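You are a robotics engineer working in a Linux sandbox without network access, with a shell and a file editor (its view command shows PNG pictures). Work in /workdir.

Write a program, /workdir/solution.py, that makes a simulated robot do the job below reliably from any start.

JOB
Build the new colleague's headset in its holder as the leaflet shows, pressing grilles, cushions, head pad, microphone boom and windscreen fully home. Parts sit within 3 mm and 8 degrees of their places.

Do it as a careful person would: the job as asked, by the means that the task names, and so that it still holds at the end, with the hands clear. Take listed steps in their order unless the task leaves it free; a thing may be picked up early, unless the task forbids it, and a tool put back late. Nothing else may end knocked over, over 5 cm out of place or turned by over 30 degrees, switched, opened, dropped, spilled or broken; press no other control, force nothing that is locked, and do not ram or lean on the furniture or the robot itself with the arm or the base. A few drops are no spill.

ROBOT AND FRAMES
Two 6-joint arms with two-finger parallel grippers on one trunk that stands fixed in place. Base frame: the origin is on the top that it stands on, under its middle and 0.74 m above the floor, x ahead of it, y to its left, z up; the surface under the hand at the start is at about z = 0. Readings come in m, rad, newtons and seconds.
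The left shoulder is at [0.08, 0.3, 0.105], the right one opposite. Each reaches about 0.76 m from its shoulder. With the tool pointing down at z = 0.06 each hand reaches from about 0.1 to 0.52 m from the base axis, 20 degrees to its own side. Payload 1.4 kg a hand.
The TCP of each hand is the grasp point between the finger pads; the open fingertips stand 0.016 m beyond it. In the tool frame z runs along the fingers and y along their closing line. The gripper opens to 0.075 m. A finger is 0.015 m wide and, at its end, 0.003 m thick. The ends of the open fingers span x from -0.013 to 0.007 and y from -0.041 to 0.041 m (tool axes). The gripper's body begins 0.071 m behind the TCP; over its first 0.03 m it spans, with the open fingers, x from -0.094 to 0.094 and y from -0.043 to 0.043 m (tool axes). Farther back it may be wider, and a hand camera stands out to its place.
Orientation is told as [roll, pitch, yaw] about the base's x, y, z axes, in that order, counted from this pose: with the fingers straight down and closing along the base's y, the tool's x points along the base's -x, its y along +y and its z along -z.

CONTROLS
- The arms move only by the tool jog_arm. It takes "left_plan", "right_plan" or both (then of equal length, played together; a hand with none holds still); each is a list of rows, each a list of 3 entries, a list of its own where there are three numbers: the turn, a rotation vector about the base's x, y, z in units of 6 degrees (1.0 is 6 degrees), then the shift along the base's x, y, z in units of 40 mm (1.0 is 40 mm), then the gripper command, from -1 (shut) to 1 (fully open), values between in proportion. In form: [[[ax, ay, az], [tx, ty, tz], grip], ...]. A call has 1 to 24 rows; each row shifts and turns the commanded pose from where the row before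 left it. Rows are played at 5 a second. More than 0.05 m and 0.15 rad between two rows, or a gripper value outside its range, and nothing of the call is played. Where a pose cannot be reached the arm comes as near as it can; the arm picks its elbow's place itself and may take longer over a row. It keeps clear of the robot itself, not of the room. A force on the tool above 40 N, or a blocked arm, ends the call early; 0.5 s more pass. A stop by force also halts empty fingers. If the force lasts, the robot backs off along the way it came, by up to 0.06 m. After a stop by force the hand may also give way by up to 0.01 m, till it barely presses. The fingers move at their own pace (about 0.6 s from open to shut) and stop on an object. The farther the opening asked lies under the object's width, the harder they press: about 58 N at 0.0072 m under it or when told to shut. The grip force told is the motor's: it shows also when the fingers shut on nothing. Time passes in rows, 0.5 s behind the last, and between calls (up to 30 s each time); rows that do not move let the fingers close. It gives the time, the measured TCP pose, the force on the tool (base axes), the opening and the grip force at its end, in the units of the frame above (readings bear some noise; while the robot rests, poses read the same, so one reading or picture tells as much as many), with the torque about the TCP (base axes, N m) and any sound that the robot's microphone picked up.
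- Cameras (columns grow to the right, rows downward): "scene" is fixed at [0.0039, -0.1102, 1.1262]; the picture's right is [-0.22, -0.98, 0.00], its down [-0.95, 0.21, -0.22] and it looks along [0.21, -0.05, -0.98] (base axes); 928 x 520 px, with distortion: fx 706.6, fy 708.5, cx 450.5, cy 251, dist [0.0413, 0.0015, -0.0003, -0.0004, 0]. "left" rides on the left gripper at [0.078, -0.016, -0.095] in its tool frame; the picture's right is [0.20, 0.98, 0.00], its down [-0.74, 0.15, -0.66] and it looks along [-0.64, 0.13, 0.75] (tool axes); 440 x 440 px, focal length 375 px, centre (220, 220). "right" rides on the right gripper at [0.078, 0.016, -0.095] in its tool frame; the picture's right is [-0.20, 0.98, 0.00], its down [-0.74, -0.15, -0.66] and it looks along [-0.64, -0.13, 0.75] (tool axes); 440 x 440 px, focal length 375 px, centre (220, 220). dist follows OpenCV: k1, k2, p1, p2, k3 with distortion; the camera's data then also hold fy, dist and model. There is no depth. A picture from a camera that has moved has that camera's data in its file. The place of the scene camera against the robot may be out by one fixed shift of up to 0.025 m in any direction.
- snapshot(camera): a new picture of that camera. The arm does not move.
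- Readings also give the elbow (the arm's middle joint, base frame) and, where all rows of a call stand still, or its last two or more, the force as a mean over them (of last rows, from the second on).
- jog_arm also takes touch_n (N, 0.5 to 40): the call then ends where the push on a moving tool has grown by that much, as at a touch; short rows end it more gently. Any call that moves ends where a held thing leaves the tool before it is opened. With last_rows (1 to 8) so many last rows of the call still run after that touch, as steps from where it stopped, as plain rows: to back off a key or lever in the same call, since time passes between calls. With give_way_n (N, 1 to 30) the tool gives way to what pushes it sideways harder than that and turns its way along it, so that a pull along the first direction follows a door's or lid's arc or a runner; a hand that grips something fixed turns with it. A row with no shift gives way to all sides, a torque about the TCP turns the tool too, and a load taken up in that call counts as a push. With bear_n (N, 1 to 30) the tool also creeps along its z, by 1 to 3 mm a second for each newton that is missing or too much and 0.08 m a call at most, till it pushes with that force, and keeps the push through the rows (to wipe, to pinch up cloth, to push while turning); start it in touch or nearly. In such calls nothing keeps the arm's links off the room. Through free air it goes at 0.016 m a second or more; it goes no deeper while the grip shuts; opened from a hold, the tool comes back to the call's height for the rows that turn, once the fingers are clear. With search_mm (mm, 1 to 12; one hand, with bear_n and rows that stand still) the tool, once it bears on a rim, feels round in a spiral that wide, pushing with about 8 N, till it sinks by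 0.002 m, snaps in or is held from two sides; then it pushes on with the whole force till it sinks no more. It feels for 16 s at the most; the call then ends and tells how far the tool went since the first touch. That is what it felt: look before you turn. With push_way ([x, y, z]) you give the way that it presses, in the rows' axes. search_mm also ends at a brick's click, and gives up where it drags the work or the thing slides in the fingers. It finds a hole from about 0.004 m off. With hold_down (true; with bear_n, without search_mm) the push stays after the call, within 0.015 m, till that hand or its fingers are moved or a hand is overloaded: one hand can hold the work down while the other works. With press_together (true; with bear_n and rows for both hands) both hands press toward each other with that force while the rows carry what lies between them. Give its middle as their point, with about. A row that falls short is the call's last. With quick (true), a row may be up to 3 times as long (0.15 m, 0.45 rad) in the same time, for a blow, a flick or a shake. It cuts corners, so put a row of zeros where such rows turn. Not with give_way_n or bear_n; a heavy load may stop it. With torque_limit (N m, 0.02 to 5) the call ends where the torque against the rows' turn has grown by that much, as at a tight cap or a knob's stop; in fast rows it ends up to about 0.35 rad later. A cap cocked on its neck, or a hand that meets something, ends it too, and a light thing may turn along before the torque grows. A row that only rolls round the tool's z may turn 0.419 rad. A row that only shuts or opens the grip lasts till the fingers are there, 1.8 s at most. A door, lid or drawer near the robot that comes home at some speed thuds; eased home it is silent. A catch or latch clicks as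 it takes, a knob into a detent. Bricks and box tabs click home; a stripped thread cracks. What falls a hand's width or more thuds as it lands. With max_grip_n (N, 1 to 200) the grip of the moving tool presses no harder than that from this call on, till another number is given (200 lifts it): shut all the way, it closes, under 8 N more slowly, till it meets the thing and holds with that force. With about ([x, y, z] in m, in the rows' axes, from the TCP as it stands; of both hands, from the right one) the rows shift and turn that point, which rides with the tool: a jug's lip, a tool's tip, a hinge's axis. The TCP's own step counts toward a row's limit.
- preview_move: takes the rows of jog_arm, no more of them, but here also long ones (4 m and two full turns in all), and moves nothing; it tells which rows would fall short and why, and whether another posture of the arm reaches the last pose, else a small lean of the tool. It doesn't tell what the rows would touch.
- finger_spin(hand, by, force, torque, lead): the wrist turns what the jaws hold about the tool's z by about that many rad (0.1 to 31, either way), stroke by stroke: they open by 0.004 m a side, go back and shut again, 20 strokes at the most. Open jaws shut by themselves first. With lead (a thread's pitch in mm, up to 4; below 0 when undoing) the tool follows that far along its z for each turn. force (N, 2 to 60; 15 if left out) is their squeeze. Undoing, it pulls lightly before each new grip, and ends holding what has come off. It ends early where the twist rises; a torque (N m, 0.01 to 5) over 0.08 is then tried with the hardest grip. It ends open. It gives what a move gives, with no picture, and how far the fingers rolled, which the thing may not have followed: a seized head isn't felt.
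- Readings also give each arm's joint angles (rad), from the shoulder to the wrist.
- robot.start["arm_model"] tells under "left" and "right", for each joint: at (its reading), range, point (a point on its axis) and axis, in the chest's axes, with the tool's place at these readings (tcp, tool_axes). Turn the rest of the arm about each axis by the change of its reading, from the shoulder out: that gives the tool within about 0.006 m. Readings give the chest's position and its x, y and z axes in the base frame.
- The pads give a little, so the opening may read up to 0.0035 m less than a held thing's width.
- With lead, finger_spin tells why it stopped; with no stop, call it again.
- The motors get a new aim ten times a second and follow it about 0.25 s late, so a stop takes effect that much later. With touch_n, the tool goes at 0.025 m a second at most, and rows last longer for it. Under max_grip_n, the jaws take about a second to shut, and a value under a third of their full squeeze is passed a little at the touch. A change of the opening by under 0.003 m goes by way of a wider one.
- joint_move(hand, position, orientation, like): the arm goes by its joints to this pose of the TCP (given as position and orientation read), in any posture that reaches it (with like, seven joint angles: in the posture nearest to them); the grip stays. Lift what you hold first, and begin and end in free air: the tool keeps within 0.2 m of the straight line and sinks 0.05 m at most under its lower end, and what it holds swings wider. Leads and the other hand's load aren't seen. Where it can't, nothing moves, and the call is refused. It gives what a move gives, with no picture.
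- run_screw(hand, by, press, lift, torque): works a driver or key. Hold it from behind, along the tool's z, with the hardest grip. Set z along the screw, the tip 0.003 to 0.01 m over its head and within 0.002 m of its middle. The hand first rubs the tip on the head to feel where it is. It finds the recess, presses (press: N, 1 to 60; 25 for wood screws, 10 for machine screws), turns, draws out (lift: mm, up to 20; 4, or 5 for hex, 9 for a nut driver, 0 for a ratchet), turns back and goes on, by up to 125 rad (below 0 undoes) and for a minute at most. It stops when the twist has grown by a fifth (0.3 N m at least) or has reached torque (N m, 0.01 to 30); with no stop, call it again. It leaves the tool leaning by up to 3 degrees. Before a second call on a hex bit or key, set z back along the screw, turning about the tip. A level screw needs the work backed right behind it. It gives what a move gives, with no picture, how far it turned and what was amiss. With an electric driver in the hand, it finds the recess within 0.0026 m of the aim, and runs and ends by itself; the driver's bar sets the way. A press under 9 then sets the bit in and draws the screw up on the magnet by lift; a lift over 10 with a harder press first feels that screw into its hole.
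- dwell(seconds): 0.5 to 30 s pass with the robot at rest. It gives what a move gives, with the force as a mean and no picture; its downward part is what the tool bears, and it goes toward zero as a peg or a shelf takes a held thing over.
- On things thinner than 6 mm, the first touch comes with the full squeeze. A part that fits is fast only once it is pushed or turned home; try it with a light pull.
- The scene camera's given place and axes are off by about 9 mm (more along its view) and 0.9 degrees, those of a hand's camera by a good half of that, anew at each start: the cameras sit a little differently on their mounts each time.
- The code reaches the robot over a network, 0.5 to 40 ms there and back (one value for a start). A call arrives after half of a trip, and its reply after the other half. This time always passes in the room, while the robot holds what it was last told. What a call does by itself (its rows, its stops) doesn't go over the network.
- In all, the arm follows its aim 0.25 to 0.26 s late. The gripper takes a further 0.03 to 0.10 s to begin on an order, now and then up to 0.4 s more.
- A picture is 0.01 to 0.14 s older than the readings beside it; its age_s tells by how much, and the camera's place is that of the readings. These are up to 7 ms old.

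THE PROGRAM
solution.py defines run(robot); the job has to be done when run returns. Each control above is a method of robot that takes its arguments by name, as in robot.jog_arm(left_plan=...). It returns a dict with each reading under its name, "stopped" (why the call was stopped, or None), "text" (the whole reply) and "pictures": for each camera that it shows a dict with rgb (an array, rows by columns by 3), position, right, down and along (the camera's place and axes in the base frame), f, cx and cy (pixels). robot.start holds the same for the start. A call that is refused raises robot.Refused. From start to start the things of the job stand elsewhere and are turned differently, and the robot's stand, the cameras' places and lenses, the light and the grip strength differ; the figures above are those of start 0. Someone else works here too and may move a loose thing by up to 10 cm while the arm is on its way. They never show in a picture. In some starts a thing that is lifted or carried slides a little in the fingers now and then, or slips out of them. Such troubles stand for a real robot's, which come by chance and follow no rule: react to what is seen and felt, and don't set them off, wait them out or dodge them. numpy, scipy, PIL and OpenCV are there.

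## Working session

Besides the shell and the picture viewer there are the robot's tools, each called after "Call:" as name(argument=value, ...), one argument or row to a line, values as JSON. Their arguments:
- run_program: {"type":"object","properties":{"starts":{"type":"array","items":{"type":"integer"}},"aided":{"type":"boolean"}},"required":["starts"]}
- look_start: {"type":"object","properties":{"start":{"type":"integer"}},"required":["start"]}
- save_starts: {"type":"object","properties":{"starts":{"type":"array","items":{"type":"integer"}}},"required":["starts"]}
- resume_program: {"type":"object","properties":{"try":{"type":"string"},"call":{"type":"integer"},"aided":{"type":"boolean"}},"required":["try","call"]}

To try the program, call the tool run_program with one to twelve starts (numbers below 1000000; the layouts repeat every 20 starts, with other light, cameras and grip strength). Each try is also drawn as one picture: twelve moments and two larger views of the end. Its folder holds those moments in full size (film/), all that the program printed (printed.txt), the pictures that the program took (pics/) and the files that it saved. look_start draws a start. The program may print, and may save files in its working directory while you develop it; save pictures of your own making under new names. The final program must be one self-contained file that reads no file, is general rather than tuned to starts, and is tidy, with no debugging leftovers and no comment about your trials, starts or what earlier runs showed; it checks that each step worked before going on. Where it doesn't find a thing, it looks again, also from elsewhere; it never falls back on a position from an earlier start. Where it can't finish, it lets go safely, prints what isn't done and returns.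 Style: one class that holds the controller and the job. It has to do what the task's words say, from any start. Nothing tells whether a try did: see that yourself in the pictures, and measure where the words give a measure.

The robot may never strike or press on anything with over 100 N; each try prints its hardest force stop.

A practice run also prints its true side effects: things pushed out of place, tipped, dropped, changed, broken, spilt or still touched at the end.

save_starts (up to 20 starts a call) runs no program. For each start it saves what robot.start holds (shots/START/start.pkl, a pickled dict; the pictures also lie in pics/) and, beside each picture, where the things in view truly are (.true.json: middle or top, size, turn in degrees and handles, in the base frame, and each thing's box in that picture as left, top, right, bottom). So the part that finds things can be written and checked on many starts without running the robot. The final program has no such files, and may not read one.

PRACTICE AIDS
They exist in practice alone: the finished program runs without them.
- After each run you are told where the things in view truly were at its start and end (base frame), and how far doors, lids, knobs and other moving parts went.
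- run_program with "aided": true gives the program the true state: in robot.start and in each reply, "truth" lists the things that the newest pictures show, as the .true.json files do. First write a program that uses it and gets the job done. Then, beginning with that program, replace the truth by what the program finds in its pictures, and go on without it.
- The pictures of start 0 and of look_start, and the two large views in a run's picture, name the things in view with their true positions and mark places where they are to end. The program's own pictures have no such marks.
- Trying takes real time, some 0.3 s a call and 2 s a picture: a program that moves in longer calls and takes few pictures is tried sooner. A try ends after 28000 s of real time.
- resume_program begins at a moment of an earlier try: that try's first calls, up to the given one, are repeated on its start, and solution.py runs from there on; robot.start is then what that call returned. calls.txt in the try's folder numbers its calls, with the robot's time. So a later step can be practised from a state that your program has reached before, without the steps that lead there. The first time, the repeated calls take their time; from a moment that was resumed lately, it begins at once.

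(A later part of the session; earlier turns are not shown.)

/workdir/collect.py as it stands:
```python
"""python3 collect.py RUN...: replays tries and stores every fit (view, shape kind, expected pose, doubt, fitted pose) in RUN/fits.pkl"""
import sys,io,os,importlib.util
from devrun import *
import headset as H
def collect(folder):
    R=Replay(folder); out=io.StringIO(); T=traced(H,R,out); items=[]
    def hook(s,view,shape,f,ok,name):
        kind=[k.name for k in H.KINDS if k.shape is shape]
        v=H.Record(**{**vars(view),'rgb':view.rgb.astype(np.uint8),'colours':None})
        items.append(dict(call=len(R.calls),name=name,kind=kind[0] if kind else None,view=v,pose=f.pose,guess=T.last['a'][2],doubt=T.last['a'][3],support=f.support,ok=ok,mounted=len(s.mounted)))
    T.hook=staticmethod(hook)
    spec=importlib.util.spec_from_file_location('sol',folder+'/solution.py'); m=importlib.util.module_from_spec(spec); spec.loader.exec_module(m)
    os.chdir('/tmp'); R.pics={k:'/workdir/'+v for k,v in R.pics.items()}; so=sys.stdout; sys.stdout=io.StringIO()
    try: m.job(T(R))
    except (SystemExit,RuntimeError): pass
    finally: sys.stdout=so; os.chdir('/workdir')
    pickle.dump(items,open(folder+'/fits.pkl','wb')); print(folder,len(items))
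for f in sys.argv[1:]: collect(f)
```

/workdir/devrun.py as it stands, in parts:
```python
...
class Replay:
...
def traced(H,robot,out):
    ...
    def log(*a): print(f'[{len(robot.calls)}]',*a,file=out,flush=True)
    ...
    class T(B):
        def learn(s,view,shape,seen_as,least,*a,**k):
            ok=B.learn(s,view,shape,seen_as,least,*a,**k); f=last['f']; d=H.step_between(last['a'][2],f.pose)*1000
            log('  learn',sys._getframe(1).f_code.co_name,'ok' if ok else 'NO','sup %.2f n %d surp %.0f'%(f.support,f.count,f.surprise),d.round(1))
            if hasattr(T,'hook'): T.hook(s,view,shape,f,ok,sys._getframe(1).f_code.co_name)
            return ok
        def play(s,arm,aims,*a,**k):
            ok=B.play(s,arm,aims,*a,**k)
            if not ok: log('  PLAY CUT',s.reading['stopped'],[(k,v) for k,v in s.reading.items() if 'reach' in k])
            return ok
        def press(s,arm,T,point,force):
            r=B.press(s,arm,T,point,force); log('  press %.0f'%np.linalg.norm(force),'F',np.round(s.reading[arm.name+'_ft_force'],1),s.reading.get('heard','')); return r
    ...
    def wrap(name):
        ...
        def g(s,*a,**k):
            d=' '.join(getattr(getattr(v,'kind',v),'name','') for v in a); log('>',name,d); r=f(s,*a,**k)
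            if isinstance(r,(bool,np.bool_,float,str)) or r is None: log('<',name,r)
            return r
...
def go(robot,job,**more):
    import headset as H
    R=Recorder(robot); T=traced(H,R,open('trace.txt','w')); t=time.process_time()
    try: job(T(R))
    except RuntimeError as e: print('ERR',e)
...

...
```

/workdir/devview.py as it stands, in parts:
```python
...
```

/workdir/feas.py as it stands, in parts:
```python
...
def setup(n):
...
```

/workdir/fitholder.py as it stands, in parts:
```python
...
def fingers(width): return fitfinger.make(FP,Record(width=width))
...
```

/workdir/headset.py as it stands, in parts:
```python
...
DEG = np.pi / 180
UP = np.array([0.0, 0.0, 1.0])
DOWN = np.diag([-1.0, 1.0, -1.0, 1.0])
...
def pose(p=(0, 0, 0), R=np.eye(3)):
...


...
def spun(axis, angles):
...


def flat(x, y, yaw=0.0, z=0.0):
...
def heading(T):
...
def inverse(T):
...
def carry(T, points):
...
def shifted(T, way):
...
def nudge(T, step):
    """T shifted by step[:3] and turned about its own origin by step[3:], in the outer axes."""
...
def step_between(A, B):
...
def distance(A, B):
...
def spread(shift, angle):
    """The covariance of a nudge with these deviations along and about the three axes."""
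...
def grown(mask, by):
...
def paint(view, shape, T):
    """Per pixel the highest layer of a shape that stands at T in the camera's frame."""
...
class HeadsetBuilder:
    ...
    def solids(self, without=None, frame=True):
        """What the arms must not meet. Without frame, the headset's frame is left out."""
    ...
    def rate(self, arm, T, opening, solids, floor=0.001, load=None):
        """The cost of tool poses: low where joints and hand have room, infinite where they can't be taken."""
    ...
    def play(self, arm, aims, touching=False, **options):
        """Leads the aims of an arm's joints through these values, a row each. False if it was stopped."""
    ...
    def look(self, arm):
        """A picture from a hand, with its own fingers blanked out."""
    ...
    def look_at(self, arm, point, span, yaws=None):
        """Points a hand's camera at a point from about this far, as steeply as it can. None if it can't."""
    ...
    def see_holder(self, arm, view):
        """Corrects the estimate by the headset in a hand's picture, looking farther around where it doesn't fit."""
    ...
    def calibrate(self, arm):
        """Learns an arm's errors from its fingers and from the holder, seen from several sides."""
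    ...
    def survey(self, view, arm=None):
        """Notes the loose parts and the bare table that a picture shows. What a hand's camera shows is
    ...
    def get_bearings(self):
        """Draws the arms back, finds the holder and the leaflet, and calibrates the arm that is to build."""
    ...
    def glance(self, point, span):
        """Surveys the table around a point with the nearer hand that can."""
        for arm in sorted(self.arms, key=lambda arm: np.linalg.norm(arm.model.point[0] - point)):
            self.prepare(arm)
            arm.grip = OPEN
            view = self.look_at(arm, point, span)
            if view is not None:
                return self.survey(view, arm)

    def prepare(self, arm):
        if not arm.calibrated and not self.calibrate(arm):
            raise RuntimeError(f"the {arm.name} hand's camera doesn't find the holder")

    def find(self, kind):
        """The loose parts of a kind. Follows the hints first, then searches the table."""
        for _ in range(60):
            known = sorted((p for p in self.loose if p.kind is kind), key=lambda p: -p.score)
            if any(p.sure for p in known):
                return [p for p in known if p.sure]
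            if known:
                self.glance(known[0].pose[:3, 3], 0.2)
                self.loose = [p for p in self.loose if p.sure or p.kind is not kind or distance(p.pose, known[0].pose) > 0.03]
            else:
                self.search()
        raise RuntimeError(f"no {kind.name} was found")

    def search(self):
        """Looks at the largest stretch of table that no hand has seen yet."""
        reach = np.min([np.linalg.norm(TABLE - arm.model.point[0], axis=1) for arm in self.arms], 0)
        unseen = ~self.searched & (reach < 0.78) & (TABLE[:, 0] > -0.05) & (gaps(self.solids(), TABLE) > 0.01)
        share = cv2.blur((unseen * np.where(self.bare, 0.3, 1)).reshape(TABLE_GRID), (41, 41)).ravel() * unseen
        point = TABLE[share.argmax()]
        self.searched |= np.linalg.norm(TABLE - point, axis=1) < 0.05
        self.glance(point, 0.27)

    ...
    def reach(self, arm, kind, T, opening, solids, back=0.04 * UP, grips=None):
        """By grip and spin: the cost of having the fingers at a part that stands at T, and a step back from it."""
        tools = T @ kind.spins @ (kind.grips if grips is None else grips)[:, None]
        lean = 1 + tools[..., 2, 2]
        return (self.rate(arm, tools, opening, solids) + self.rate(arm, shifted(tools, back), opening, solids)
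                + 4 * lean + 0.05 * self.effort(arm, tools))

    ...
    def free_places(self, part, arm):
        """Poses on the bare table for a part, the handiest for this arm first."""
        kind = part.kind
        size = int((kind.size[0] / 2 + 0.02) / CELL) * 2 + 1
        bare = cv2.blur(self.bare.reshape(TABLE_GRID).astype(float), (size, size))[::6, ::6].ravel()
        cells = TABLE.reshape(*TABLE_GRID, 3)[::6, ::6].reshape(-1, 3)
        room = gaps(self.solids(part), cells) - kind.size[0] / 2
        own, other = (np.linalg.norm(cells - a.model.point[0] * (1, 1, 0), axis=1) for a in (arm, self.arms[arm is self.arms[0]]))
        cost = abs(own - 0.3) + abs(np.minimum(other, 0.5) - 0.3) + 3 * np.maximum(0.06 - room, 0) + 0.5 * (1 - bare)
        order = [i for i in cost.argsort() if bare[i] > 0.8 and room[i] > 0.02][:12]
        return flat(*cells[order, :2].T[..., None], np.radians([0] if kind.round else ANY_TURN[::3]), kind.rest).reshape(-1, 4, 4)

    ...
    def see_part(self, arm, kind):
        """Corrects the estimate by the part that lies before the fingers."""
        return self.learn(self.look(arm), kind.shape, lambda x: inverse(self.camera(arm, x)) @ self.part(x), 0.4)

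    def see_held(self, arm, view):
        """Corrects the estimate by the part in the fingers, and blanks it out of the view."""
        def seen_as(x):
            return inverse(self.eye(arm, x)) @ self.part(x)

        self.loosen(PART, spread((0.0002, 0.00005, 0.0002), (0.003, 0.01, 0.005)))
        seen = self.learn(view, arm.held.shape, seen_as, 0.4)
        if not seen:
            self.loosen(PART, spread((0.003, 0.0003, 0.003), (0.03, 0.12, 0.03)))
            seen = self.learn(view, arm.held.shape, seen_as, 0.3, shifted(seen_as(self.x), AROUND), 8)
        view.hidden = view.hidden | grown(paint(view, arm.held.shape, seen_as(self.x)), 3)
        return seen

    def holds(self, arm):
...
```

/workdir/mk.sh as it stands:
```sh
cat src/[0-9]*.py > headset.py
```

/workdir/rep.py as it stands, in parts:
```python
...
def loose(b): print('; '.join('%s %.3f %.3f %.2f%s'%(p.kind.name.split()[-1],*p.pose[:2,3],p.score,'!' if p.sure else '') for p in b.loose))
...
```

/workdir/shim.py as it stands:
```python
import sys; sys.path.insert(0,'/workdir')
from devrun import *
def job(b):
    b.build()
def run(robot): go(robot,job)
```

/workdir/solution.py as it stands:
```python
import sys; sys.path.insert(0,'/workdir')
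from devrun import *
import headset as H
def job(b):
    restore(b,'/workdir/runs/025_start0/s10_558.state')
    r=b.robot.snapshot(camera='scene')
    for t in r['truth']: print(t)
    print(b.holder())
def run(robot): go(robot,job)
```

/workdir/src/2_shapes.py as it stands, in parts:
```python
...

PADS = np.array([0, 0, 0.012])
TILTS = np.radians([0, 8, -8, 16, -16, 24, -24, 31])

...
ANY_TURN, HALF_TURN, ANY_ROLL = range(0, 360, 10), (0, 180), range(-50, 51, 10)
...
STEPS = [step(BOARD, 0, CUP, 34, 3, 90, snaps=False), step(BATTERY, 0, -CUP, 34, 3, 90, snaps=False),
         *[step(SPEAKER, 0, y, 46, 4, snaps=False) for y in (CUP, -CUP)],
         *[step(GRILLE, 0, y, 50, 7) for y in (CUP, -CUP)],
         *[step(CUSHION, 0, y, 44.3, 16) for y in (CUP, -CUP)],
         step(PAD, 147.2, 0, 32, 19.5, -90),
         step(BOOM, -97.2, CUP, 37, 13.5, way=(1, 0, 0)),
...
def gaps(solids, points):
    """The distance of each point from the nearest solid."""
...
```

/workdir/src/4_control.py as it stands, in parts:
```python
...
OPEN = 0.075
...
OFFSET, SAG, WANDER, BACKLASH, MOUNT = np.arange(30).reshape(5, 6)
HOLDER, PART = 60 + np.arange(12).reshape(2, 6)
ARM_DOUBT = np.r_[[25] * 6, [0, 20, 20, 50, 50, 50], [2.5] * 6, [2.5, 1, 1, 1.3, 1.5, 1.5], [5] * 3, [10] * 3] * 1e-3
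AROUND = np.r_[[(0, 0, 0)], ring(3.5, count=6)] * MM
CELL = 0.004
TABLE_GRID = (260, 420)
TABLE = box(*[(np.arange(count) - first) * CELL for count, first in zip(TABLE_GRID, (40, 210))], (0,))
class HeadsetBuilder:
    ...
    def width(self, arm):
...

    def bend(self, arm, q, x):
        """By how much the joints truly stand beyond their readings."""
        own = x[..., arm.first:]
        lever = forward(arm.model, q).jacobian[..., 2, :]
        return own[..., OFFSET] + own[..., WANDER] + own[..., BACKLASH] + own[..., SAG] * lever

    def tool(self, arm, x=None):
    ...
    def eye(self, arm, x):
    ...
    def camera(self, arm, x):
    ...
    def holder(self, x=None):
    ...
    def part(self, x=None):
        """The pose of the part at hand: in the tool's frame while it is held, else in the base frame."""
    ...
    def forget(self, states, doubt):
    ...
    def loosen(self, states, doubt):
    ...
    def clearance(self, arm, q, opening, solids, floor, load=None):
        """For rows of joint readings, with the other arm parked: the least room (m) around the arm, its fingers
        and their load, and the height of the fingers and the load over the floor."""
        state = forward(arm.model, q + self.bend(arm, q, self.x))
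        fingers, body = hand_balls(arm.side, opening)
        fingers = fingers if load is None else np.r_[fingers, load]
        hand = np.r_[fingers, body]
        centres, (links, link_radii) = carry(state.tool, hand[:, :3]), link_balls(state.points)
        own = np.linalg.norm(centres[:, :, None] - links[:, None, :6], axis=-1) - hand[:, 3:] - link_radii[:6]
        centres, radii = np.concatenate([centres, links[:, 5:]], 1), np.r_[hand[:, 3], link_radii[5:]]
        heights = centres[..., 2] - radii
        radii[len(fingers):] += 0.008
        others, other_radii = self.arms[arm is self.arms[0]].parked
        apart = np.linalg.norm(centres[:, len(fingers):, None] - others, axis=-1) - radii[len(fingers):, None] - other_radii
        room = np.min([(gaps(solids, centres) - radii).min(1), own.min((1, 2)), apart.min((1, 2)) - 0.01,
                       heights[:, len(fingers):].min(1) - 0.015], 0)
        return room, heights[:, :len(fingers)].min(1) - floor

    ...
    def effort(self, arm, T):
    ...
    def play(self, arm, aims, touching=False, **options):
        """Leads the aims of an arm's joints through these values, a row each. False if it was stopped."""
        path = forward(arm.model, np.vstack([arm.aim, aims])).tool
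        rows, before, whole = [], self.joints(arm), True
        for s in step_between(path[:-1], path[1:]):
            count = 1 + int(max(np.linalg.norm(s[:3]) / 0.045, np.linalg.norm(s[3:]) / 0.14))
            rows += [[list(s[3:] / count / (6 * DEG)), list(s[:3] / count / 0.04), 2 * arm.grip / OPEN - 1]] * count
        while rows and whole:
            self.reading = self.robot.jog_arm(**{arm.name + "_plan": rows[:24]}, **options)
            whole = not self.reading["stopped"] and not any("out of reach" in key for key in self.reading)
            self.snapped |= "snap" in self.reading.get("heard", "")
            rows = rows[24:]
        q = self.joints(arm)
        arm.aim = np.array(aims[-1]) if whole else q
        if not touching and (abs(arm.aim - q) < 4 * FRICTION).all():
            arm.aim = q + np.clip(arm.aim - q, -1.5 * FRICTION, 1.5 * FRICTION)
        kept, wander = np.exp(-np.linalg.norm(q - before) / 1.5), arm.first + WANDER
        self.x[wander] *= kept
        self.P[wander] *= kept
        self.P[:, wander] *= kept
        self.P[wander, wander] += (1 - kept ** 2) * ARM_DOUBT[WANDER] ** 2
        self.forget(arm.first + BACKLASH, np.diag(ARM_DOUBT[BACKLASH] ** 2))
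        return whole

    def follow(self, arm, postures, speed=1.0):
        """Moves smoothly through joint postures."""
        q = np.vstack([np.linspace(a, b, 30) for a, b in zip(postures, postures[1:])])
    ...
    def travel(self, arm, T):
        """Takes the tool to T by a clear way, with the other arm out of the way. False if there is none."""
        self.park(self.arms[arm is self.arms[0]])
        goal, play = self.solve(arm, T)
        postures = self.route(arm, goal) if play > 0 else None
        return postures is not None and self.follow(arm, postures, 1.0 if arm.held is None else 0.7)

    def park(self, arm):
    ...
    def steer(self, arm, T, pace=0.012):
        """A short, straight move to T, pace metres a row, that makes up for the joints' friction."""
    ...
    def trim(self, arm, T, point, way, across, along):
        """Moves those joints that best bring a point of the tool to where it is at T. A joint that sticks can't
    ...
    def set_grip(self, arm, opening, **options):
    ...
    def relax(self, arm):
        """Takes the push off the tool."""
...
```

```bash
cd /workdir
cat > t.py <<'EOF'
from feas import *
b=setup(5); arm=b.arms[0]; b.loose=[]; b.holder_anchor=None
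TIP=np.array([0,0,.016])
for z in (.004,.012,.02):
  for tilt in (30,40,45,50,55,60):
    out=[]
    for side in (90,-90):
        best=0
        for dy in (-20,-10,0,10,20):
            r=np.arange(.5,.8,.002); T=pose(np.c_[arm.model.point[0,0]+r,np.full(len(r),.3),np.full(len(r),z)])@spun(2,(180+dy)*DEG)@spun(1,tilt*DEG)@spun(2,side*DEG)@DOWN@pose(-TIP)
            c=b.rate(arm,T,0,b.solids(),0.0); ok=np.isfinite(c)
            if ok.any() and r[ok].max()>best: best=r[ok].max(); info=(dy,round(float(c[ok][-1]),2))
        out.append('%.3f %s'%(best,info if best else ''))
    print(z,tilt,out)
print(arm.model.limits.T, arm.model.point[0])
EOF
python3 t.py
```

```text
0.004 30 ['0.652 (-20, 0.29)', '0.652 (20, 0.29)']
0.004 40 ['0.692 (-20, 0.27)', '0.692 (10, 0.32)']
0.004 45 ['0.710 (-20, 0.25)', '0.710 (10, 0.27)']
0.004 50 ['0.728 (-20, 0.37)', '0.728 (10, 0.36)']
0.004 55 ['0.742 (-20, 1.06)', '0.742 (10, 1.03)']
0.004 60 ['0.000 ', '0.000 ']
0.012 30 ['0.650 (-20, 0.29)', '0.650 (20, 0.29)']
0.012 40 ['0.690 (-20, 0.25)', '0.690 (10, 0.3)']
0.012 45 ['0.710 (-20, 0.32)', '0.710 (20, 0.32)']
0.012 50 ['0.726 (-20, 0.26)', '0.726 (10, 0.25)']
0.012 55 ['0.742 (-20, 0.34)', '0.742 (10, 0.32)']
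0.012 60 ['0.756 (-20, 1.13)', '0.756 (10, 1.09)']
0.02 30 ['0.648 (-20, 0.3)', '0.648 (20, 0.3)']
0.02 40 ['0.688 (-20, 0.24)', '0.688 (10, 0.28)']
0.02 45 ['0.708 (-20, 0.29)', '0.708 (10, 0.31)']
0.02 50 ['0.726 (-10, 0.31)', '0.726 (10, 0.31)']
0.02 55 ['0.742 (-10, 0.31)', '0.742 (10, 0.31)']
0.02 60 ['0.756 (-10, 0.37)', '0.756 (10, 0.37)']
[[-2.583 -1.536  0.035 -1.536  0.035 -2.059]
 [ 3.019  2.059  3.054  1.536  3.107  2.059]] [0.06  0.3   0.064]
```

```bash
cd /workdir && python3 - <<'EOF'
s=open('src/2_shapes.py').read()
s=s.replace('''PADS = np.array([0, 0, 0.012])
''','''PADS, TIPS = np.array([0, 0, 0.012]), np.array([0, 0, 0.016])
RAKE_TILTS = np.radians([-30, 0, 20, 32, 42, 49, 54, 58])
''')
open('src/2_shapes.py','w').write(s)

s=open('src/4_control.py').read()
s=s.replace('''        """Leads the aims of an arm's joints through these values, a row each. False if it was stopped."""''',
'''        """Leads the aims of an arm's joints through these values, a row each. False if it was stopped.
        Raises InterruptedError if the held part leaves the fingers."""''')
s=s.replace('''        self.forget(arm.first + BACKLASH, np.diag(ARM_DOUBT[BACKLASH] ** 2))
        return whole
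''','''        self.forget(arm.first + BACKLASH, np.diag(ARM_DOUBT[BACKLASH] ** 2))
        if arm.held is not None and (not self.holds(arm, arm.held) or "left the tool" in str(self.reading["stopped"])):
            raise InterruptedError(arm)
        return whole
''')
s=s.replace('''    def bend(self, arm, q, x):''','''    def holds(self, arm, kind):
        return -0.007 < self.width(arm) - kind.width < 0.003

    def other(self, arm):
        return self.arms[arm is self.arms[0]]

    def bend(self, arm, q, x):''')
s=s.replace("others, other_radii = self.arms[arm is self.arms[0]].parked","others, other_radii = self.other(arm).parked").replace("self.park(self.arms[arm is self.arms[0]])","self.park(self.other(arm))")
open('src/4_control.py','w').write(s)
EOF
cat > src/6_handling.py <<'EOF'

    # ------------------------------------------------------------ finding parts

    def glance(self, point, span):
        """Surveys the table around a point with the nearer hand that can."""
        for arm in sorted(self.arms, key=lambda arm: np.linalg.norm(arm.model.point[0] - point)):
            self.prepare(arm)
            arm.grip = OPEN
            view = self.look_at(arm, point, span)
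            if view is not None:
                return self.survey(view, arm)

    def prepare(self, arm):
        if not arm.calibrated and not self.calibrate(arm):
            raise RuntimeError(f"the {arm.name} hand's camera doesn't find the holder")

    def find(self, kind):
        """The loose parts of a kind. Follows the hints first, then searches the table."""
        for _ in range(60):
            known = sorted((p for p in self.loose if p.kind is kind), key=lambda p: -p.score)
            if any(p.sure for p in known):
                return [p for p in known if p.sure]
            if known:
                self.glance(known[0].pose[:3, 3], 0.2)
                self.loose = [p for p in self.loose if p.sure or p.kind is not kind or distance(p.pose, known[0].pose) > 0.03]
            else:
                self.search()
        raise RuntimeError(f"no {kind.name} was found")

    def search(self):
        """Looks at the largest stretch of table that no hand has seen yet."""
        unseen = ~self.searched & (self.radii(TABLE).min(0) < 0.78) & (TABLE[:, 0] > -0.05) & (gaps(self.solids(), TABLE) > 0.01)
        share = cv2.blur((unseen * np.where(self.bare, 0.3, 1)).reshape(TABLE_GRID), (41, 41)).ravel() * unseen
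        point = TABLE[share.argmax()]
        self.searched |= np.linalg.norm(TABLE - point, axis=1) < 0.05
        self.glance(point, 0.27)

    def miss(self, kind, point):
        """Notes that a part lies somewhere around this point."""
        self.searched &= np.linalg.norm(TABLE - point * (1, 1, 0), axis=1) > 0.15
        self.loose.append(Record(kind=kind, pose=flat(*point[:2], 0, kind.rest), score=1.0, sure=False))

    # ------------------------------------------------------------ planning

    def radii(self, points):
        """How far points lie from each arm's foot."""
        return np.array([np.linalg.norm(points[..., :2] - arm.model.point[0, :2], axis=-1) for arm in self.arms])

    def reach(self, arm, kind, T, opening, solids, back=0.04 * UP, grips=None):
        """By grip and spin: the cost of having the fingers at a part that stands at T, and a step back from it."""
        tools = T @ kind.spins @ (kind.grips if grips is None else grips)[:, None]
        lean = 1 + tools[..., 2, 2]
        return (self.rate(arm, tools, opening, solids) + self.rate(arm, shifted(tools, back), opening, solids)
                + 4 * lean + 0.05 * self.effort(arm, tools))

    def reach_seat(self, arm, step, grips=None):
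        H = self.holder()
        back = -H[:3, :3] @ step.way * (step.stroke + 0.015)
        return (self.reach(arm, step.kind, H @ step.seat, step.kind.ajar, self.solids(frame=False), back, grips)
                + 2 * np.linalg.norm(arm.model.point[0] - (H @ step.seat)[:3, 3]))

    def takes(self, kind, T, solids):
        """By arm and grip: the cost of taking a part that stands at T."""
        return np.array([self.reach(arm, kind, T, kind.wide, solids).min(1) for arm in self.arms])

    def cheapest(self, cost, part, place=None):
        arm, grip = np.unravel_index(cost.argmin(), cost.shape)
        return Record(cost=cost.min(), arm=self.arms[arm], grip=part.kind.grips[grip], part=part, place=place)

    def plan(self, part, onward):
        """The cheapest way to take a part: for its seat at once, or to set it down in a handier place first.
        onward: by arm and grip, the cost of bringing it to its seat."""
        solids = self.solids(part)
        take = self.takes(part.kind, part.pose, solids)
        plans = [self.cheapest(take + onward, part)]
        if plans[0].cost > onward.min() + 1 and np.isfinite(take).any():
            for T in self.free_places(part.kind, self.arms[onward.min(1).argmin()], solids):
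                there = self.takes(part.kind, T, solids)
                plans.append(self.cheapest(take + there + (there + onward).min() + 0.3, part, T))
        return min(plans, key=lambda plan: plan.cost)

    def free_places(self, kind, arm, solids):
        """Poses on the bare table for a part, the handiest for this arm first."""
        size = int((kind.size[0] / 2 + 0.02) / CELL) * 2 + 1
        bare = cv2.blur(self.bare.reshape(TABLE_GRID).astype(float), (size, size))[::6, ::6].ravel()
        cells = TABLE.reshape(*TABLE_GRID, 3)[::6, ::6].reshape(-1, 3)
        room, radii = gaps(solids, cells) - kind.size[0] / 2, self.radii(cells)
        cost = (abs(radii[int(arm.side > 0)] - 0.3) + abs(np.minimum(radii[int(arm.side < 0)], 0.5) - 0.3)
                + 3 * np.maximum(0.06 - room, 0) + 0.5 * (1 - bare))
        order = [i for i in cost.argsort() if bare[i] > 0.8 and room[i] > 0.02][:12]
        return flat(*cells[order, :2].T[..., None], np.radians([0] if kind.round else ANY_TURN[::3]), kind.rest).reshape(-1, 4, 4)

    def rakes(self, part, angle):
        """Poses of the shut hand that draw a part in this direction: with the fingertips behind it, or on its top."""
        size = part.kind.size
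        edge = size[0] / 2 if part.kind.round else abs(spun(2, angle - heading(part.pose))[:2, 0]) @ size[:2] / 2
        behind = np.c_[-edge - 0.008 - np.tan(np.maximum(RAKE_TILTS, 0)) * (size[2] - 0.004), 0 * RAKE_TILTS, 0.004 + 0 * RAKE_TILTS]
        tips = np.array([behind, 0 * behind + (-0.3 * edge, 0, size[2])])
        hands = spun(1, RAKE_TILTS) @ spun(2, np.radians([[90], [-90]])) @ DOWN @ pose(-TIPS)
        return (flat(*part.pose[:2, 3], angle) @ pose(tips[:, None]) @ hands).reshape(2, -1, 4, 4)

    def plan_drag(self, part):
        """The cheapest way to slide a part over the table to where there is more room and an easier reach."""
        solids, plans = self.solids(part), []
        for angle in np.radians(np.arange(0, 360, 15)):
            path = part.pose[:3, 3] + np.outer(np.linspace(0, 0.16, 17), spun(2, angle)[:3, 0])
            room = gaps(solids, path) - part.kind.size[0] / 2
            blocked = np.maximum.accumulate(room < min(room[0] - 0.002, 0.008)) | (np.arange(len(path)) < 3)
            cost = np.where(blocked, np.inf, 8 * np.maximum(abs(self.radii(path).min(0) - 0.31) - 0.1, 0)
                            + 25 * np.maximum(0.06 - room, 0) + 0.02 * np.arange(len(path)))
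            way, tools = path[cost.argmin()] - path[0], self.rakes(part, angle)
            for arm in self.arms if np.isfinite(cost.min()) else ():
                total = cost.min() + [[0], [0.5]] + (1 + tools[..., 2, 2]) + sum(
                    self.rate(arm, shifted(tools, offset), 0, solids) for offset in (0.04 * UP, 0, way / 2, way)) / 3
                on_top, best = np.unravel_index(total.argmin(), total.shape)
                plans.append(Record(cost=total.min(), arm=arm, tool=tools[on_top, best], way=way, force=3.0 * on_top))
        return min(plans, key=lambda plan: plan.cost + self.random.uniform(0, 0.1), default=Record(cost=np.inf))

    # ------------------------------------------------------------ handling parts

    def see_part(self, arm, kind):
        """Corrects the estimate by the part that lies before the fingers."""
        return self.learn(self.look(arm), kind.shape, lambda x: inverse(self.camera(arm, x)) @ self.part(x), 0.4)

    def see_held(self, arm, view):
        """Corrects the estimate by the part in the fingers, and blanks it out of the view."""
        def seen_as(x):
            return inverse(self.eye(arm, x)) @ self.part(x)

        self.loosen(PART, spread((0.0002, 0.00005, 0.0002), (0.003, 0.01, 0.005)))
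        seen = self.learn(view, arm.held.shape, seen_as, 0.4)
        if not seen:
            self.loosen(PART, spread((0.003, 0.0003, 0.003), (0.03, 0.12, 0.03)))
            seen = self.learn(view, arm.held.shape, seen_as, 0.3, shifted(seen_as(self.x), AROUND), 8)
        view.hidden = view.hidden | grown(paint(view, arm.held.shape, seen_as(self.x)), 3)
        return seen

    def hover(self, arm, part, T, opening):
        """Goes to T and looks whether a part still lies where it was seen. If so, that is now the part at hand."""
        arm.grip = opening
        if not self.travel(arm, T):
            return False
        self.loose = [p for p in self.loose if p.kind is not part.kind or distance(p.pose, part.pose) > 0.015]
        self.survey(self.look(arm), arm)
        near = [p for p in self.loose if p.kind is part.kind and p.sure and distance(p.pose, part.pose) < 0.015]
        if not near:
            self.miss(part.kind, part.pose[:3, 3])
            return False
        self.part_anchor = near[0].pose
        self.forget(PART, spread((0.005, 0.005, 0.0002), (0.002, 0.002, 0.1)))
        return True

    def strike_off(self, kind):
        """Takes the part at hand off the list of loose parts."""
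        self.loose = [p for p in self.loose if p.kind is not kind or distance(p.pose, self.part()) > 0.02]

    def drag(self, part):
        """Slides a part that can't be taken where it lies."""
        kind, plan = part.kind, self.plan_drag(part)
        if not np.isfinite(plan.cost):
            raise RuntimeError(f"the {kind.name} lies out of reach")
        arm, over = plan.arm, (kind.size[2] + 0.012 - carry(plan.tool, [TIPS])[0, 2]) * UP
        self.prepare(arm)
        middle = (part.pose[:3, 3] - carry(plan.tool, [TIPS])[0]) * (0.5, 0.5, 0)
        if self.hover(arm, part, shifted(plan.tool, middle + over + 0.015 * UP), 0) and self.see_part(arm, kind):
            start = shifted(plan.tool, (self.part() - part.pose)[:3, 3])
            self.steer(arm, shifted(start, over))
            for share in np.linspace(0, 1, 2 + int(np.linalg.norm(plan.way) / 0.02)):
                self.press(arm, shifted(start, share * plan.way), TIPS, -plan.force * UP)
            self.relax(arm)
            self.steer(arm, shifted(start, plan.way + over + 0.02 * UP))
            self.strike_off(kind)
            self.miss(kind, self.part()[:3, 3] + plan.way)

    def pick(self, arm, part, grip):
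        """Takes a loose part with this grip. False if it isn't where it was seen, or wasn't caught."""
        kind = part.kind
        self.prepare(arm)
        spin = kind.spins[self.reach(arm, kind, part.pose, kind.wide, self.solids(part), grips=grip[None]).argmin()]
        if not self.hover(arm, part, shifted(part.pose @ spin @ grip, (kind.size[2] + 0.03) * UP), kind.wide):
            return False
        turns = np.linalg.norm(step_between(self.part() @ kind.spins @ grip, self.tool(arm))[:, 3:], axis=1)
        return turns.min() < 0.25 and self.grasp(arm, kind, kind.spins[turns.argmin()] @ grip)

    def grasp(self, arm, kind, grip):
        """Comes down on the part at hand, guided by the camera, shuts the fingers and lifts it."""
        for height in (kind.size[2] + 0.01, 0.003):
            self.steer(arm, shifted(self.part() @ grip, height * UP))
            if not self.see_part(arm, kind):
                self.steer(arm, shifted(self.tool(arm), 0.04 * UP))
                return False
        self.steer(arm, self.part() @ grip)
        for _ in range(3):
            if self.trim(arm, self.part() @ grip, PADS, -UP, 0.002, 0.0012):
                break
        slip = step_between(inverse(grip), inverse(self.tool(arm)) @ self.part())
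        self.set_grip(arm, 0, max_grip_n=30)
        self.strike_off(kind)
        if not self.holds(arm, kind):
            self.miss(kind, self.part()[:3, 3])
            self.let_go(arm, kind.wide)
            return False
        arm.held, self.part_anchor = kind, nudge(inverse(grip), slip * (1, 0, 1, kind.round, 1, kind.round))
        self.forget(PART, spread((0.001, 0.0005, 0.0007), (0.015, 0.03, 0.03)))
        self.steer(arm, shifted(self.tool(arm), 0.04 * UP))
        return self.see_held(arm, self.look(arm))

    def let_go(self, arm, opening):
        """Opens the fingers and draws them up."""
        arm.held = None
        self.set_grip(arm, opening)
        self.steer(arm, shifted(self.tool(arm), 0.04 * UP))

    def put_down(self, arm, places):
        """Sets the held part down on the table, at the first of these places that it gets to."""
        kind = arm.held
        for T in places:
            cost = self.reach(arm, kind, T, kind.wide, self.solids(), grips=inverse(self.part())[None])[0]
            T = T @ kind.spins[cost.argmin()]
            if np.isfinite(cost.min()) and self.travel(arm, shifted(T @ inverse(self.part()), 0.035 * UP)):
                self.see_held(arm, self.look(arm))
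                self.steer(arm, shifted(T @ inverse(self.part()), 0.004 * UP))
                self.press(arm, T @ inverse(self.part()), self.part()[:3, 3], -2 * UP)
                self.relax(arm)
                self.loose.append(Record(kind=kind, pose=flat(*(self.tool(arm) @ self.part())[:2, 3], heading(T), kind.rest),
                                         score=1.0, sure=True))
                return self.let_go(arm, kind.wide)
        raise RuntimeError(f"the {kind.name} can't be set down")

    def empty_hands(self):
        for arm in self.arms:
            if arm.held is not None:
                self.put_down(arm, self.free_places(arm.held, arm, self.solids()))

    def follow_drop(self, arm):
        """Draws a hand up from where its part left it, and notes where to look for that."""
        kind, arm.held, point = arm.held, None, (self.tool(arm) @ self.part())[:3, 3]
        self.steer(arm, shifted(self.tool(arm), 0.04 * UP))
        self.miss(kind, point)

    def fetch(self, step, noise):
        """Does the next thing that it takes to get a step's part into a hand. Gives the arm once that is done."""
        onward = np.array([self.reach_seat(arm, step).min(1) for arm in self.arms])
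        onward += self.random.uniform(0, noise, onward.shape)
        plan = min((self.plan(part, onward) for part in self.find(step.kind)), key=lambda plan: plan.cost)
        if not np.isfinite(plan.cost):
            self.drag(plan.part)
        elif self.pick(plan.arm, plan.part, plan.grip):
            if plan.place is None:
                return plan.arm
            self.put_down(plan.arm, [plan.place, *self.free_places(step.kind, plan.arm, self.solids())])
EOF
cat > src/7_building.py <<'EOF'

    # ------------------------------------------------------------ building

    def see_work(self, arm):
        """Looks at the held part and at the headset in one picture."""
        view = self.look(arm)
        return self.see_held(arm, view) and self.see_holder(arm, view)

    def aim_at(self, step, seat, back):
        """The tool's pose with the held part this far before its seat."""
        return self.holder() @ shifted(seat, -step.way * back) @ inverse(self.part())

    def short_of(self, arm, step):
        """How far the held part still has to go."""
        return (step.seat - inverse(self.holder()) @ self.tool(arm) @ self.part())[:3, 3] @ step.way

    def line_up(self, arm, step, seat):
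        """Brings the held part's nose just before its seat's mouth."""
        way = self.holder()[:3, :3] @ step.way
        self.steer(arm, self.aim_at(step, seat, step.stroke + 0.003))
        for tolerance in (0.0007, 0.0008, 0.0009, 0.001, 0.0012, 0.0014):
            if not self.see_work(arm):
                return False
            if self.trim(arm, self.aim_at(step, seat, step.stroke + 0.002), carry(self.part(), [step.kind.nose])[0], way, tolerance, 0.002):
                break
        return True

    def push_home(self, arm, step, seat):
        """Pushes the held part in, harder each time it sticks, till it snaps or, if it only rests there, is down."""
        way, force, self.snapped = self.holder()[:3, :3] @ step.way, 0, False
        while True:
            short = self.short_of(arm, step)
            if force > (step.force if short < step.stroke - 0.002 else step.force / 2):
                return False
            self.press(arm, self.aim_at(step, seat, max(short - 0.008, -0.002)), carry(self.part(), [step.kind.nose])[0], way * force)
            if self.snapped:
                return True
            self.loosen(HOLDER, spread((0.0003, 0.0003, 0), (0, 0, 0.003)))
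            self.see_work(arm)
            if not step.snaps and self.short_of(arm, step) < 0.0013:
                return True
            force += 3 * (short - self.short_of(arm, step) < 0.003)

    def mount(self, arm, step):
        """Puts the held part into its seat and lets go. False if it didn't get there."""
        kind = step.kind
        cost = self.reach_seat(arm, step, inverse(self.part())[None])[0]
        seat = step.seat @ kind.spins[cost.argmin()]
        if not (np.isfinite(cost.min()) and self.travel(arm, self.aim_at(step, seat, step.stroke + 0.018))):
            return False
        for _ in range(5):
            home = self.see_work(arm) and self.line_up(arm, step, seat) and self.push_home(arm, step, seat)
            self.relax(arm)
            if home:
                self.let_go(arm, kind.ajar)
                self.loosen(HOLDER, spread((0.0005, 0.0005, 0), (0, 0, 0.005)))
                return self.check(arm, step, seat)
            self.steer(arm, self.aim_at(step, seat, step.stroke + 0.012), 0.005)
        return False

    def check(self, arm, step, seat):
        """Looks whether the part that was let go sits in its seat."""
        self.mounted.append(step)
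        self.see_holder(arm, self.look(arm))
        self.mounted.pop()
        return True

    def carry_out(self, step):
        for attempt in range(20):
            try:
                self.empty_hands()
                arm = self.fetch(step, 0.03 * attempt)
                if arm is not None and self.mount(arm, step):
                    return self.mounted.append(step)
            except InterruptedError as drop:
                self.follow_drop(*drop.args)
        raise RuntimeError(f"the {step.kind.name} doesn't get into its place")

    def build(self):
        try:
            self.get_bearings()
            for step in STEPS:
                self.carry_out(step)
        except (RuntimeError, self.robot.Refused) as trouble:
            print(f"Stopped: {trouble}. Not mounted:", ", ".join(s.kind.name for s in STEPS[len(self.mounted):]))
        try:
            self.empty_hands()
            for arm in self.arms:
                self.park(arm)
        except (RuntimeError, InterruptedError, self.robot.Refused) as trouble:
            print(f"The hands aren't clear: {trouble}")
EOF
sh mk.sh; sed -i "s/^TRACE=.*/TRACE='calibrate glance search pick drag put_down mount line_up push_home check follow_drop rummage flip carry_out'.split()/" devrun.py
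python3 - <<'EOF'
import re
s=open('/workdir/devrun.py').read()
s=s.replace("d=' '.join(getattr(getattr(v,'kind',v),'name','') for v in a)","d=' '.join(getattr(getattr(v,'kind',v),'name','') for v in a if not isinstance(v,(np.ndarray,list)))")
s=s.replace("            ok=B.play(s,arm,aims,*a,**k)\n","""            try: ok=B.play(s,arm,aims,*a,**k)
            except InterruptedError:
                log('  DROP',arm.held.name,s.reading['stopped'],'w %.1f'%(s.width(arm)*1000),(s.tool(arm)@s.part())[:3,3],'inH',(H.inverse(s.holder())@s.tool(arm)@s.part())[:3,3],s.reading.get('heard','')); raise
""")
open('/workdir/devrun.py','w').write(s)
EOF
cat > t.py <<'EOF'
from feas import *
for n in (3,4,5,6,7,8,9,13,14,17):
    b=setup(n)
    for p in b.loose:
        if not np.isfinite(b.takes(p.kind,p.pose,b.solids(p))).any():
            t=time.time(); d=b.plan_drag(p)
            if not np.isfinite(d.cost): print(n,p.kind.name,'NONE'); continue
            e=Record(kind=p.kind,pose=shifted(p.pose,d.way))
            print(n,p.kind.name,'%.2f'%d.cost,d.arm.name,d.way,d.force,'tilt %.0f'%(np.arccos(-d.tool[2,2])/DEG),'r %.2f'%b.radii(e.pose[:3,3]).min(),'then %.1f'%b.takes(p.kind,e.pose,b.solids(p)).min(),'%.1fs'%(time.time()-t))
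EOF
python3 t.py
```

```text
3 windscreen 2.61 right [-0.043 -0.025  0.   ] 3.0 tilt 42 r 0.62 then inf 0.1s
4 battery 0.62 right [ 0.034 -0.126  0.   ] 0.0 tilt 32 r 0.21 then 0.0 0.2s
5 radio board 2.37 left [-0.16  0.    0.  ] 3.0 tilt 49 r 0.55 then 0.6 0.1s
5 speaker 2.95 left [-0.155  0.041  0.   ] 3.0 tilt 54 r 0.58 then 0.6 0.1s
6 head pad 1.06 right [-0.139  0.08   0.   ] 0.0 tilt 42 r 0.47 then 0.2 0.2s
6 windscreen 0.75 right [-0.16  0.    0.  ] 0.0 tilt 32 r 0.44 then 0.1 0.2s
7 battery 0.40 right [-0.155  0.041  0.   ] 0.0 tilt 20 r 0.38 then 0.0 0.2s
8 cushion 1.92 right [-0.155 -0.041  0.   ] 3.0 tilt 49 r 0.50 then 0.1 0.1s
8 windscreen 1.08 right [-0.135  0.036  0.   ] 0.0 tilt 32 r 0.47 then 0.1 0.2s
9 battery 0.38 left [0.015 0.026 0.   ] 0.0 tilt 20 r 0.18 then inf 0.4s
9 grille 1.32 left [-0.078 -0.078  0.   ] 0.0 tilt 42 r 0.52 then 0.2 0.2s
13 windscreen 1.37 right [-0.09  0.    0.  ] 0.0 tilt 42 r 0.53 then 0.4 0.2s
14 speaker 1.93 right [-0.139 -0.08   0.   ] 3.0 tilt 49 r 0.49 then 0.1 0.1s
17 cushion 2.43 right [-0.155 -0.041  0.   ] 3.0 tilt 54 r 0.56 then 0.6 0.1s
17 windscreen 0.95 right [-0.16  0.    0.  ] 0.0 tilt 42 r 0.46 then 0.1 0.2s
```

```bash
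cd /workdir && cp shim.py solution.py
```

```text
(no output)
```

Call:
run_program(
  starts=[0,4,5,6,9,17],
)

```text
start 0: the program ran to its end; ended at 700 s after 501 calls; force stops 0; side effects: none; picture: runs/027_start0/film.png
truly, at the start (base frame, m): radio board middle [0.294, 0.209, 0.006], turned 70.0 degrees; headset battery middle [0.373, -0.406, 0.006], turned 91.0 degrees; speaker middle [0.373, 0.339, 0.006], turned 99.0 degrees; speaker middle [0.272, -0.261, 0.006], turned 34.0 degrees; speaker grille middle [0.101, 0.068, 0.005], turned 65.0 degrees; ear cushion middle [0.139, 0.199, 0.013], turned -45.0 degrees; speaker grille middle [0.243, -0.574, 0.005], turned -105.0 degrees; ear cushion middle [0.135, -0.112, 0.013], turned -117.0 degrees; head pad middle [0.168, -0.237, 0.012], turned -25.0 degrees; microphone boom middle [0.302, 0.12, 0.006], turned 36.0 degrees; foam windscreen middle [0.467, -0.447, 0.011], turned 38.0 degrees; headset frame middle [0.334, -0.1, 0.041], turned -90.0 degrees; leaflet middle [0.567, -0.124, 0.133], turned -88.0 degrees
truly, at the end (base frame, m): speaker grille middle [0.281, -0.05, 0.055], turned 59.0 degrees; ear cushion middle [0.279, -0.15, 0.057], turned -6.0 degrees; speaker grille middle [0.279, -0.15, 0.055], turned -91.0 degrees; ear cushion middle [0.281, -0.05, 0.058], turned -57.0 degrees; head pad middle [0.427, -0.103, 0.044], turned -92.0 degrees; microphone boom middle [0.183, -0.048, 0.037], turned -91.0 degrees; foam windscreen middle [0.122, -0.046, 0.037], turned -91.0 degrees; headset frame middle [0.334, -0.101, 0.041], turned -91.0 degrees
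cpu 33

start 4: the program ran to its end; ended at 1226 s after 932 calls; force stops 0; side effects: none; picture: runs/027_start4/film.png
truly, at the start (base frame, m): radio board middle [0.117, 0.174, 0.006], turned -33.0 degrees; headset battery middle [0.133, -0.356, 0.006], turned 68.0 degrees; speaker middle [0.214, 0.065, 0.006], turned -63.0 degrees; speaker middle [0.248, -0.306, 0.006], turned 33.0 degrees; speaker grille middle [0.353, 0.169, 0.005], turned -104.0 degrees; ear cushion middle [0.1, -0.012, 0.013], turned 13.0 degrees; speaker grille middle [0.177, -0.182, 0.005], turned 36.0 degrees; ear cushion middle [0.284, -0.51, 0.013], turned 104.0 degrees; head pad middle [0.401, -0.375, 0.012], turned 122.0 degrees; microphone boom middle [0.296, 0.275, 0.006], turned -32.0 degrees; foam windscreen middle [0.253, -0.439, 0.011], turned 3.0 degrees; headset frame middle [0.334, -0.1, 0.041], turned -90.0 degrees; leaflet middle [0.589, -0.1, 0.133], turned -90.0 degrees
truly, at the end (base frame, m): speaker grille middle [0.279, -0.15, 0.055], turned 138.0 degrees; ear cushion middle [0.279, -0.15, 0.057], turned -35.0 degrees; speaker grille middle [0.281, -0.05, 0.055], turned -33.0 degrees; ear cushion middle [0.281, -0.05, 0.057], turned -168.0 degrees; head pad middle [0.427, -0.104, 0.044], turned -91.0 degrees; microphone boom middle [0.184, -0.047, 0.037], turned -92.0 degrees; foam windscreen middle [0.123, -0.045, 0.036], turned -92.0 degrees; headset frame middle [0.334, -0.101, 0.041], turned -92.0 degrees
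cpu 65

start 5: the program ran to its end; ended at 160 s after 100 calls; force stops 0; side effects: headset board is still touched; headset frame is still touched; picture: runs/027_start5/film.png
truly, at the start (base frame, m): radio board middle [0.762, 0.395, 0.006], turned -150.0 degrees; headset battery middle [0.132, 0.162, 0.006], turned 72.0 degrees; speaker middle [0.787, 0.318, 0.006], turned -172.0 degrees; speaker middle [0.179, 0.138, 0.006], turned 33.0 degrees; speaker grille middle [0.232, 0.226, 0.005], turned 148.0 degrees; ear cushion middle [0.433, 0.346, 0.013], turned 69.0 degrees; speaker grille middle [0.194, 0.043, 0.005], turned 152.0 degrees; ear cushion middle [-0.026, -0.135, 0.013], turned -147.0 degrees; head pad middle [0.164, -0.054, 0.012], turned 165.0 degrees; microphone boom middle [0.604, 0.237, 0.006], turned -37.0 degrees; foam windscreen middle [0.161, -0.229, 0.011], turned -70.0 degrees; headset frame middle [0.378, 0.117, 0.041], turned -135.0 degrees; leaflet middle [0.558, -0.063, 0.133], turned -135.0 degrees
truly, at the end (base frame, m): radio board middle [0.371, 0.186, 0.048], turned -136.0 degrees; headset battery middle [0.132, 0.162, 0.006], turned 72.0 degrees; speaker middle [0.787, 0.318, 0.006], turned -172.0 degrees; speaker middle [0.179, 0.138, 0.006], turned 33.0 degrees; ear cushion middle [0.433, 0.346, 0.013], turned 69.0 degrees; speaker grille middle [0.194, 0.043, 0.005], turned 152.0 degrees; ear cushion middle [-0.026, -0.135, 0.013], turned -147.0 degrees; head pad middle [0.164, -0.054, 0.012], turned 165.0 degrees; microphone boom middle [0.604, 0.237, 0.006], turned -37.0 degrees; foam windscreen middle [0.161, -0.229, 0.011], turned -70.0 degrees; headset frame middle [0.378, 0.117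, 0.041], turned -135.0 degrees; leaflet middle [0.558, -0.063, 0.133], turned -135.0 degrees
Stopped: the radio board can't be set down. Not mounted: radio board, battery, speaker, speaker, grille, grille, cushion, cushion, head pad, microphone boom, windscreen
The hands aren't clear: the radio board can't be set down
cpu 12

start 6: the program ran to its end; ended at 1109 s after 690 calls; force stops 0; side effects: none; picture: runs/027_start6/film.png
truly, at the start (base frame, m): radio board middle [0.13, 0.085, 0.006], turned 103.0 degrees; headset battery middle [0.257, -0.301, 0.006], turned 36.0 degrees; speaker middle [0.105, -0.012, 0.006], turned 19.0 degrees; speaker middle [0.511, -0.257, 0.006], turned -102.0 degrees; speaker grille middle [0.237, -0.207, 0.005], turned 173.0 degrees; ear cushion middle [0.253, -0.007, 0.013], turned 115.0 degrees; speaker grille middle [0.328, -0.429, 0.005], turned 121.0 degrees; ear cushion middle [0.448, -0.31, 0.013], turned -86.0 degrees; head pad middle [0.654, -0.499, 0.012], turned -139.0 degrees; microphone boom middle [0.252, 0.233, 0.006], turned 50.0 degrees; foam windscreen middle [0.65, -0.407, 0.011], turned 43.0 degrees; leaflet middle [0.529, 0.063, 0.133], turned -42.0 degrees; headset frame middle [0.378, -0.117, 0.041], turned -45.0 degrees
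truly, at the end (base frame, m): radio board middle [0.251, 0.097, 0.006], turned 96.0 degrees; headset battery middle [0.178, 0.048, 0.006], turned 1.0 degrees; speaker middle [0.105, -0.012, 0.006], turned 19.0 degrees; speaker middle [0.511, -0.257, 0.006], turned -102.0 degrees; speaker grille middle [0.237, -0.207, 0.005], turned 173.0 degrees; ear cushion middle [0.255, -0.006, 0.013], turned 115.0 degrees; speaker grille middle [0.328, -0.429, 0.005], turned 121.0 degrees; ear cushion middle [0.448, -0.31, 0.013], turned -86.0 degrees; head pad middle [0.654, -0.499, 0.012], turned -139.0 degrees; microphone boom middle [0.252, 0.233, 0.006], turned 50.0 degrees; foam windscreen middle [0.65, -0.407, 0.011], turned 43.0 degrees; headset frame middle [0.11, -0.092, 0.018], turned 124.0 degrees
Stopped: the battery doesn't get into its place. Not mounted: battery, speaker, speaker, grille, grille, cushion, cushion, head pad, microphone boom, windscreen
cpu 80

start 9: the program ran to its end; ended at 190 s after 150 calls; force stops 0; side effects: headset battery is still touched; picture: runs/027_start9/film.png
truly, at the start (base frame, m): radio board middle [0.394, 0.318, 0.006], turned -1.0 degrees; headset battery middle [0.036, 0.097, 0.006], turned 94.0 degrees; speaker middle [0.44, 0.486, 0.006], turned -149.0 degrees; speaker middle [0.246, -0.111, 0.006], turned 146.0 degrees; speaker grille middle [0.622, 0.554, 0.005], turned -89.0 degrees; ear cushion middle [0.552, 0.162, 0.013], turned 119.0 degrees; speaker grille middle [0.298, -0.226, 0.005], turned 33.0 degrees; ear cushion middle [0.144, 0.059, 0.013], turned 180.0 degrees; head pad middle [0.167, 0.213, 0.012], turned -159.0 degrees; microphone boom middle [0.578, 0.388, 0.006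], turned -63.0 degrees; foam windscreen middle [0.188, -0.06, 0.011], turned -6.0 degrees; leaflet middle [0.558, -0.063, 0.133], turned -135.0 degrees; headset frame middle [0.378, 0.117, 0.041], turned -135.0 degrees
truly, at the end (base frame, m): radio board middle [0.375, 0.191, 0.04], turned 44.0 degrees; headset battery middle [0.304, 0.121, 0.047], turned -138.0 degrees; speaker middle [0.44, 0.486, 0.006], turned -149.0 degrees; speaker grille middle [0.622, 0.554, 0.005], turned -89.0 degrees; ear cushion middle [0.552, 0.162, 0.013], turned 119.0 degrees; speaker grille middle [0.298, -0.226, 0.005], turned 33.0 degrees; ear cushion middle [0.144, 0.059, 0.013], turned 180.0 degrees; head pad middle [0.167, 0.213, 0.012], turned -159.0 degrees; microphone boom middle [0.578, 0.388, 0.006], turned -63.0 degrees; headset frame middle [0.378, 0.117, 0.041], turned -135.0 degrees; leaflet middle [0.558, -0.063, 0.133], turned -135.0 degrees
Stopped: the battery can't be set down. Not mounted: battery, speaker, speaker, grille, grille, cushion, cushion, head pad, microphone boom, windscreen
The hands aren't clear: the battery can't be set down
cpu 19

start 17: the program ran to its end; ended at 898 s after 473 calls; force stops 0; side effects: headset frame on the floor; headset board on the floor; picture: runs/027_start17/film.png
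truly, at the start (base frame, m): radio board middle [0.299, 0.155, 0.006], turned 4.0 degrees; headset battery middle [0.302, -0.228, 0.006], turned 123.0 degrees; speaker middle [0.167, -0.093, 0.006], turned 106.0 degrees; speaker middle [0.564, -0.213, 0.006], turned 143.0 degrees; speaker grille middle [0.233, 0.184, 0.005], turned 78.0 degrees; ear cushion middle [0.252, 0.077, 0.013], turned 29.0 degrees; speaker grille middle [0.457, -0.317, 0.005], turned -86.0 degrees; ear cushion middle [0.772, -0.278, 0.013], turned 35.0 degrees; microphone boom middle [0.17, 0.011, 0.006], turned 45.0 degrees; foam windscreen middle [0.66, -0.424, 0.011], turned 37.0 degrees; headset frame middle [0.378, -0.117, 0.041], turned -45.0 degrees; leaflet middle [0.558, 0.063, 0.133], turned -45.0 degrees
truly, at the end (base frame, m): headset battery middle [0.362, -0.177, 0.043], turned -112.0 degrees; speaker middle [0.167, -0.093, 0.006], turned 106.0 degrees; speaker middle [0.564, -0.213, 0.006], turned 143.0 degrees; speaker grille middle [0.233, 0.184, 0.005], turned 78.0 degrees; ear cushion middle [0.252, 0.077, 0.013], turned 29.0 degrees; speaker grille middle [0.457, -0.317, 0.005], turned -86.0 degrees; ear cushion middle [0.772, -0.278, 0.013], turned 35.0 degrees; head pad middle [0.368, -0.538, 0.012], turned 25.0 degrees; microphone boom middle [0.17, 0.011, 0.006], turned 45.0 degrees; foam windscreen middle [0.66, -0.424, 0.011], turned 37.0 degrees
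Stopped: no battery was found. Not mounted: battery, speaker, speaker, grille, grille, cushion, cushion, head pad, microphone boom, windscreen
cpu 59
```

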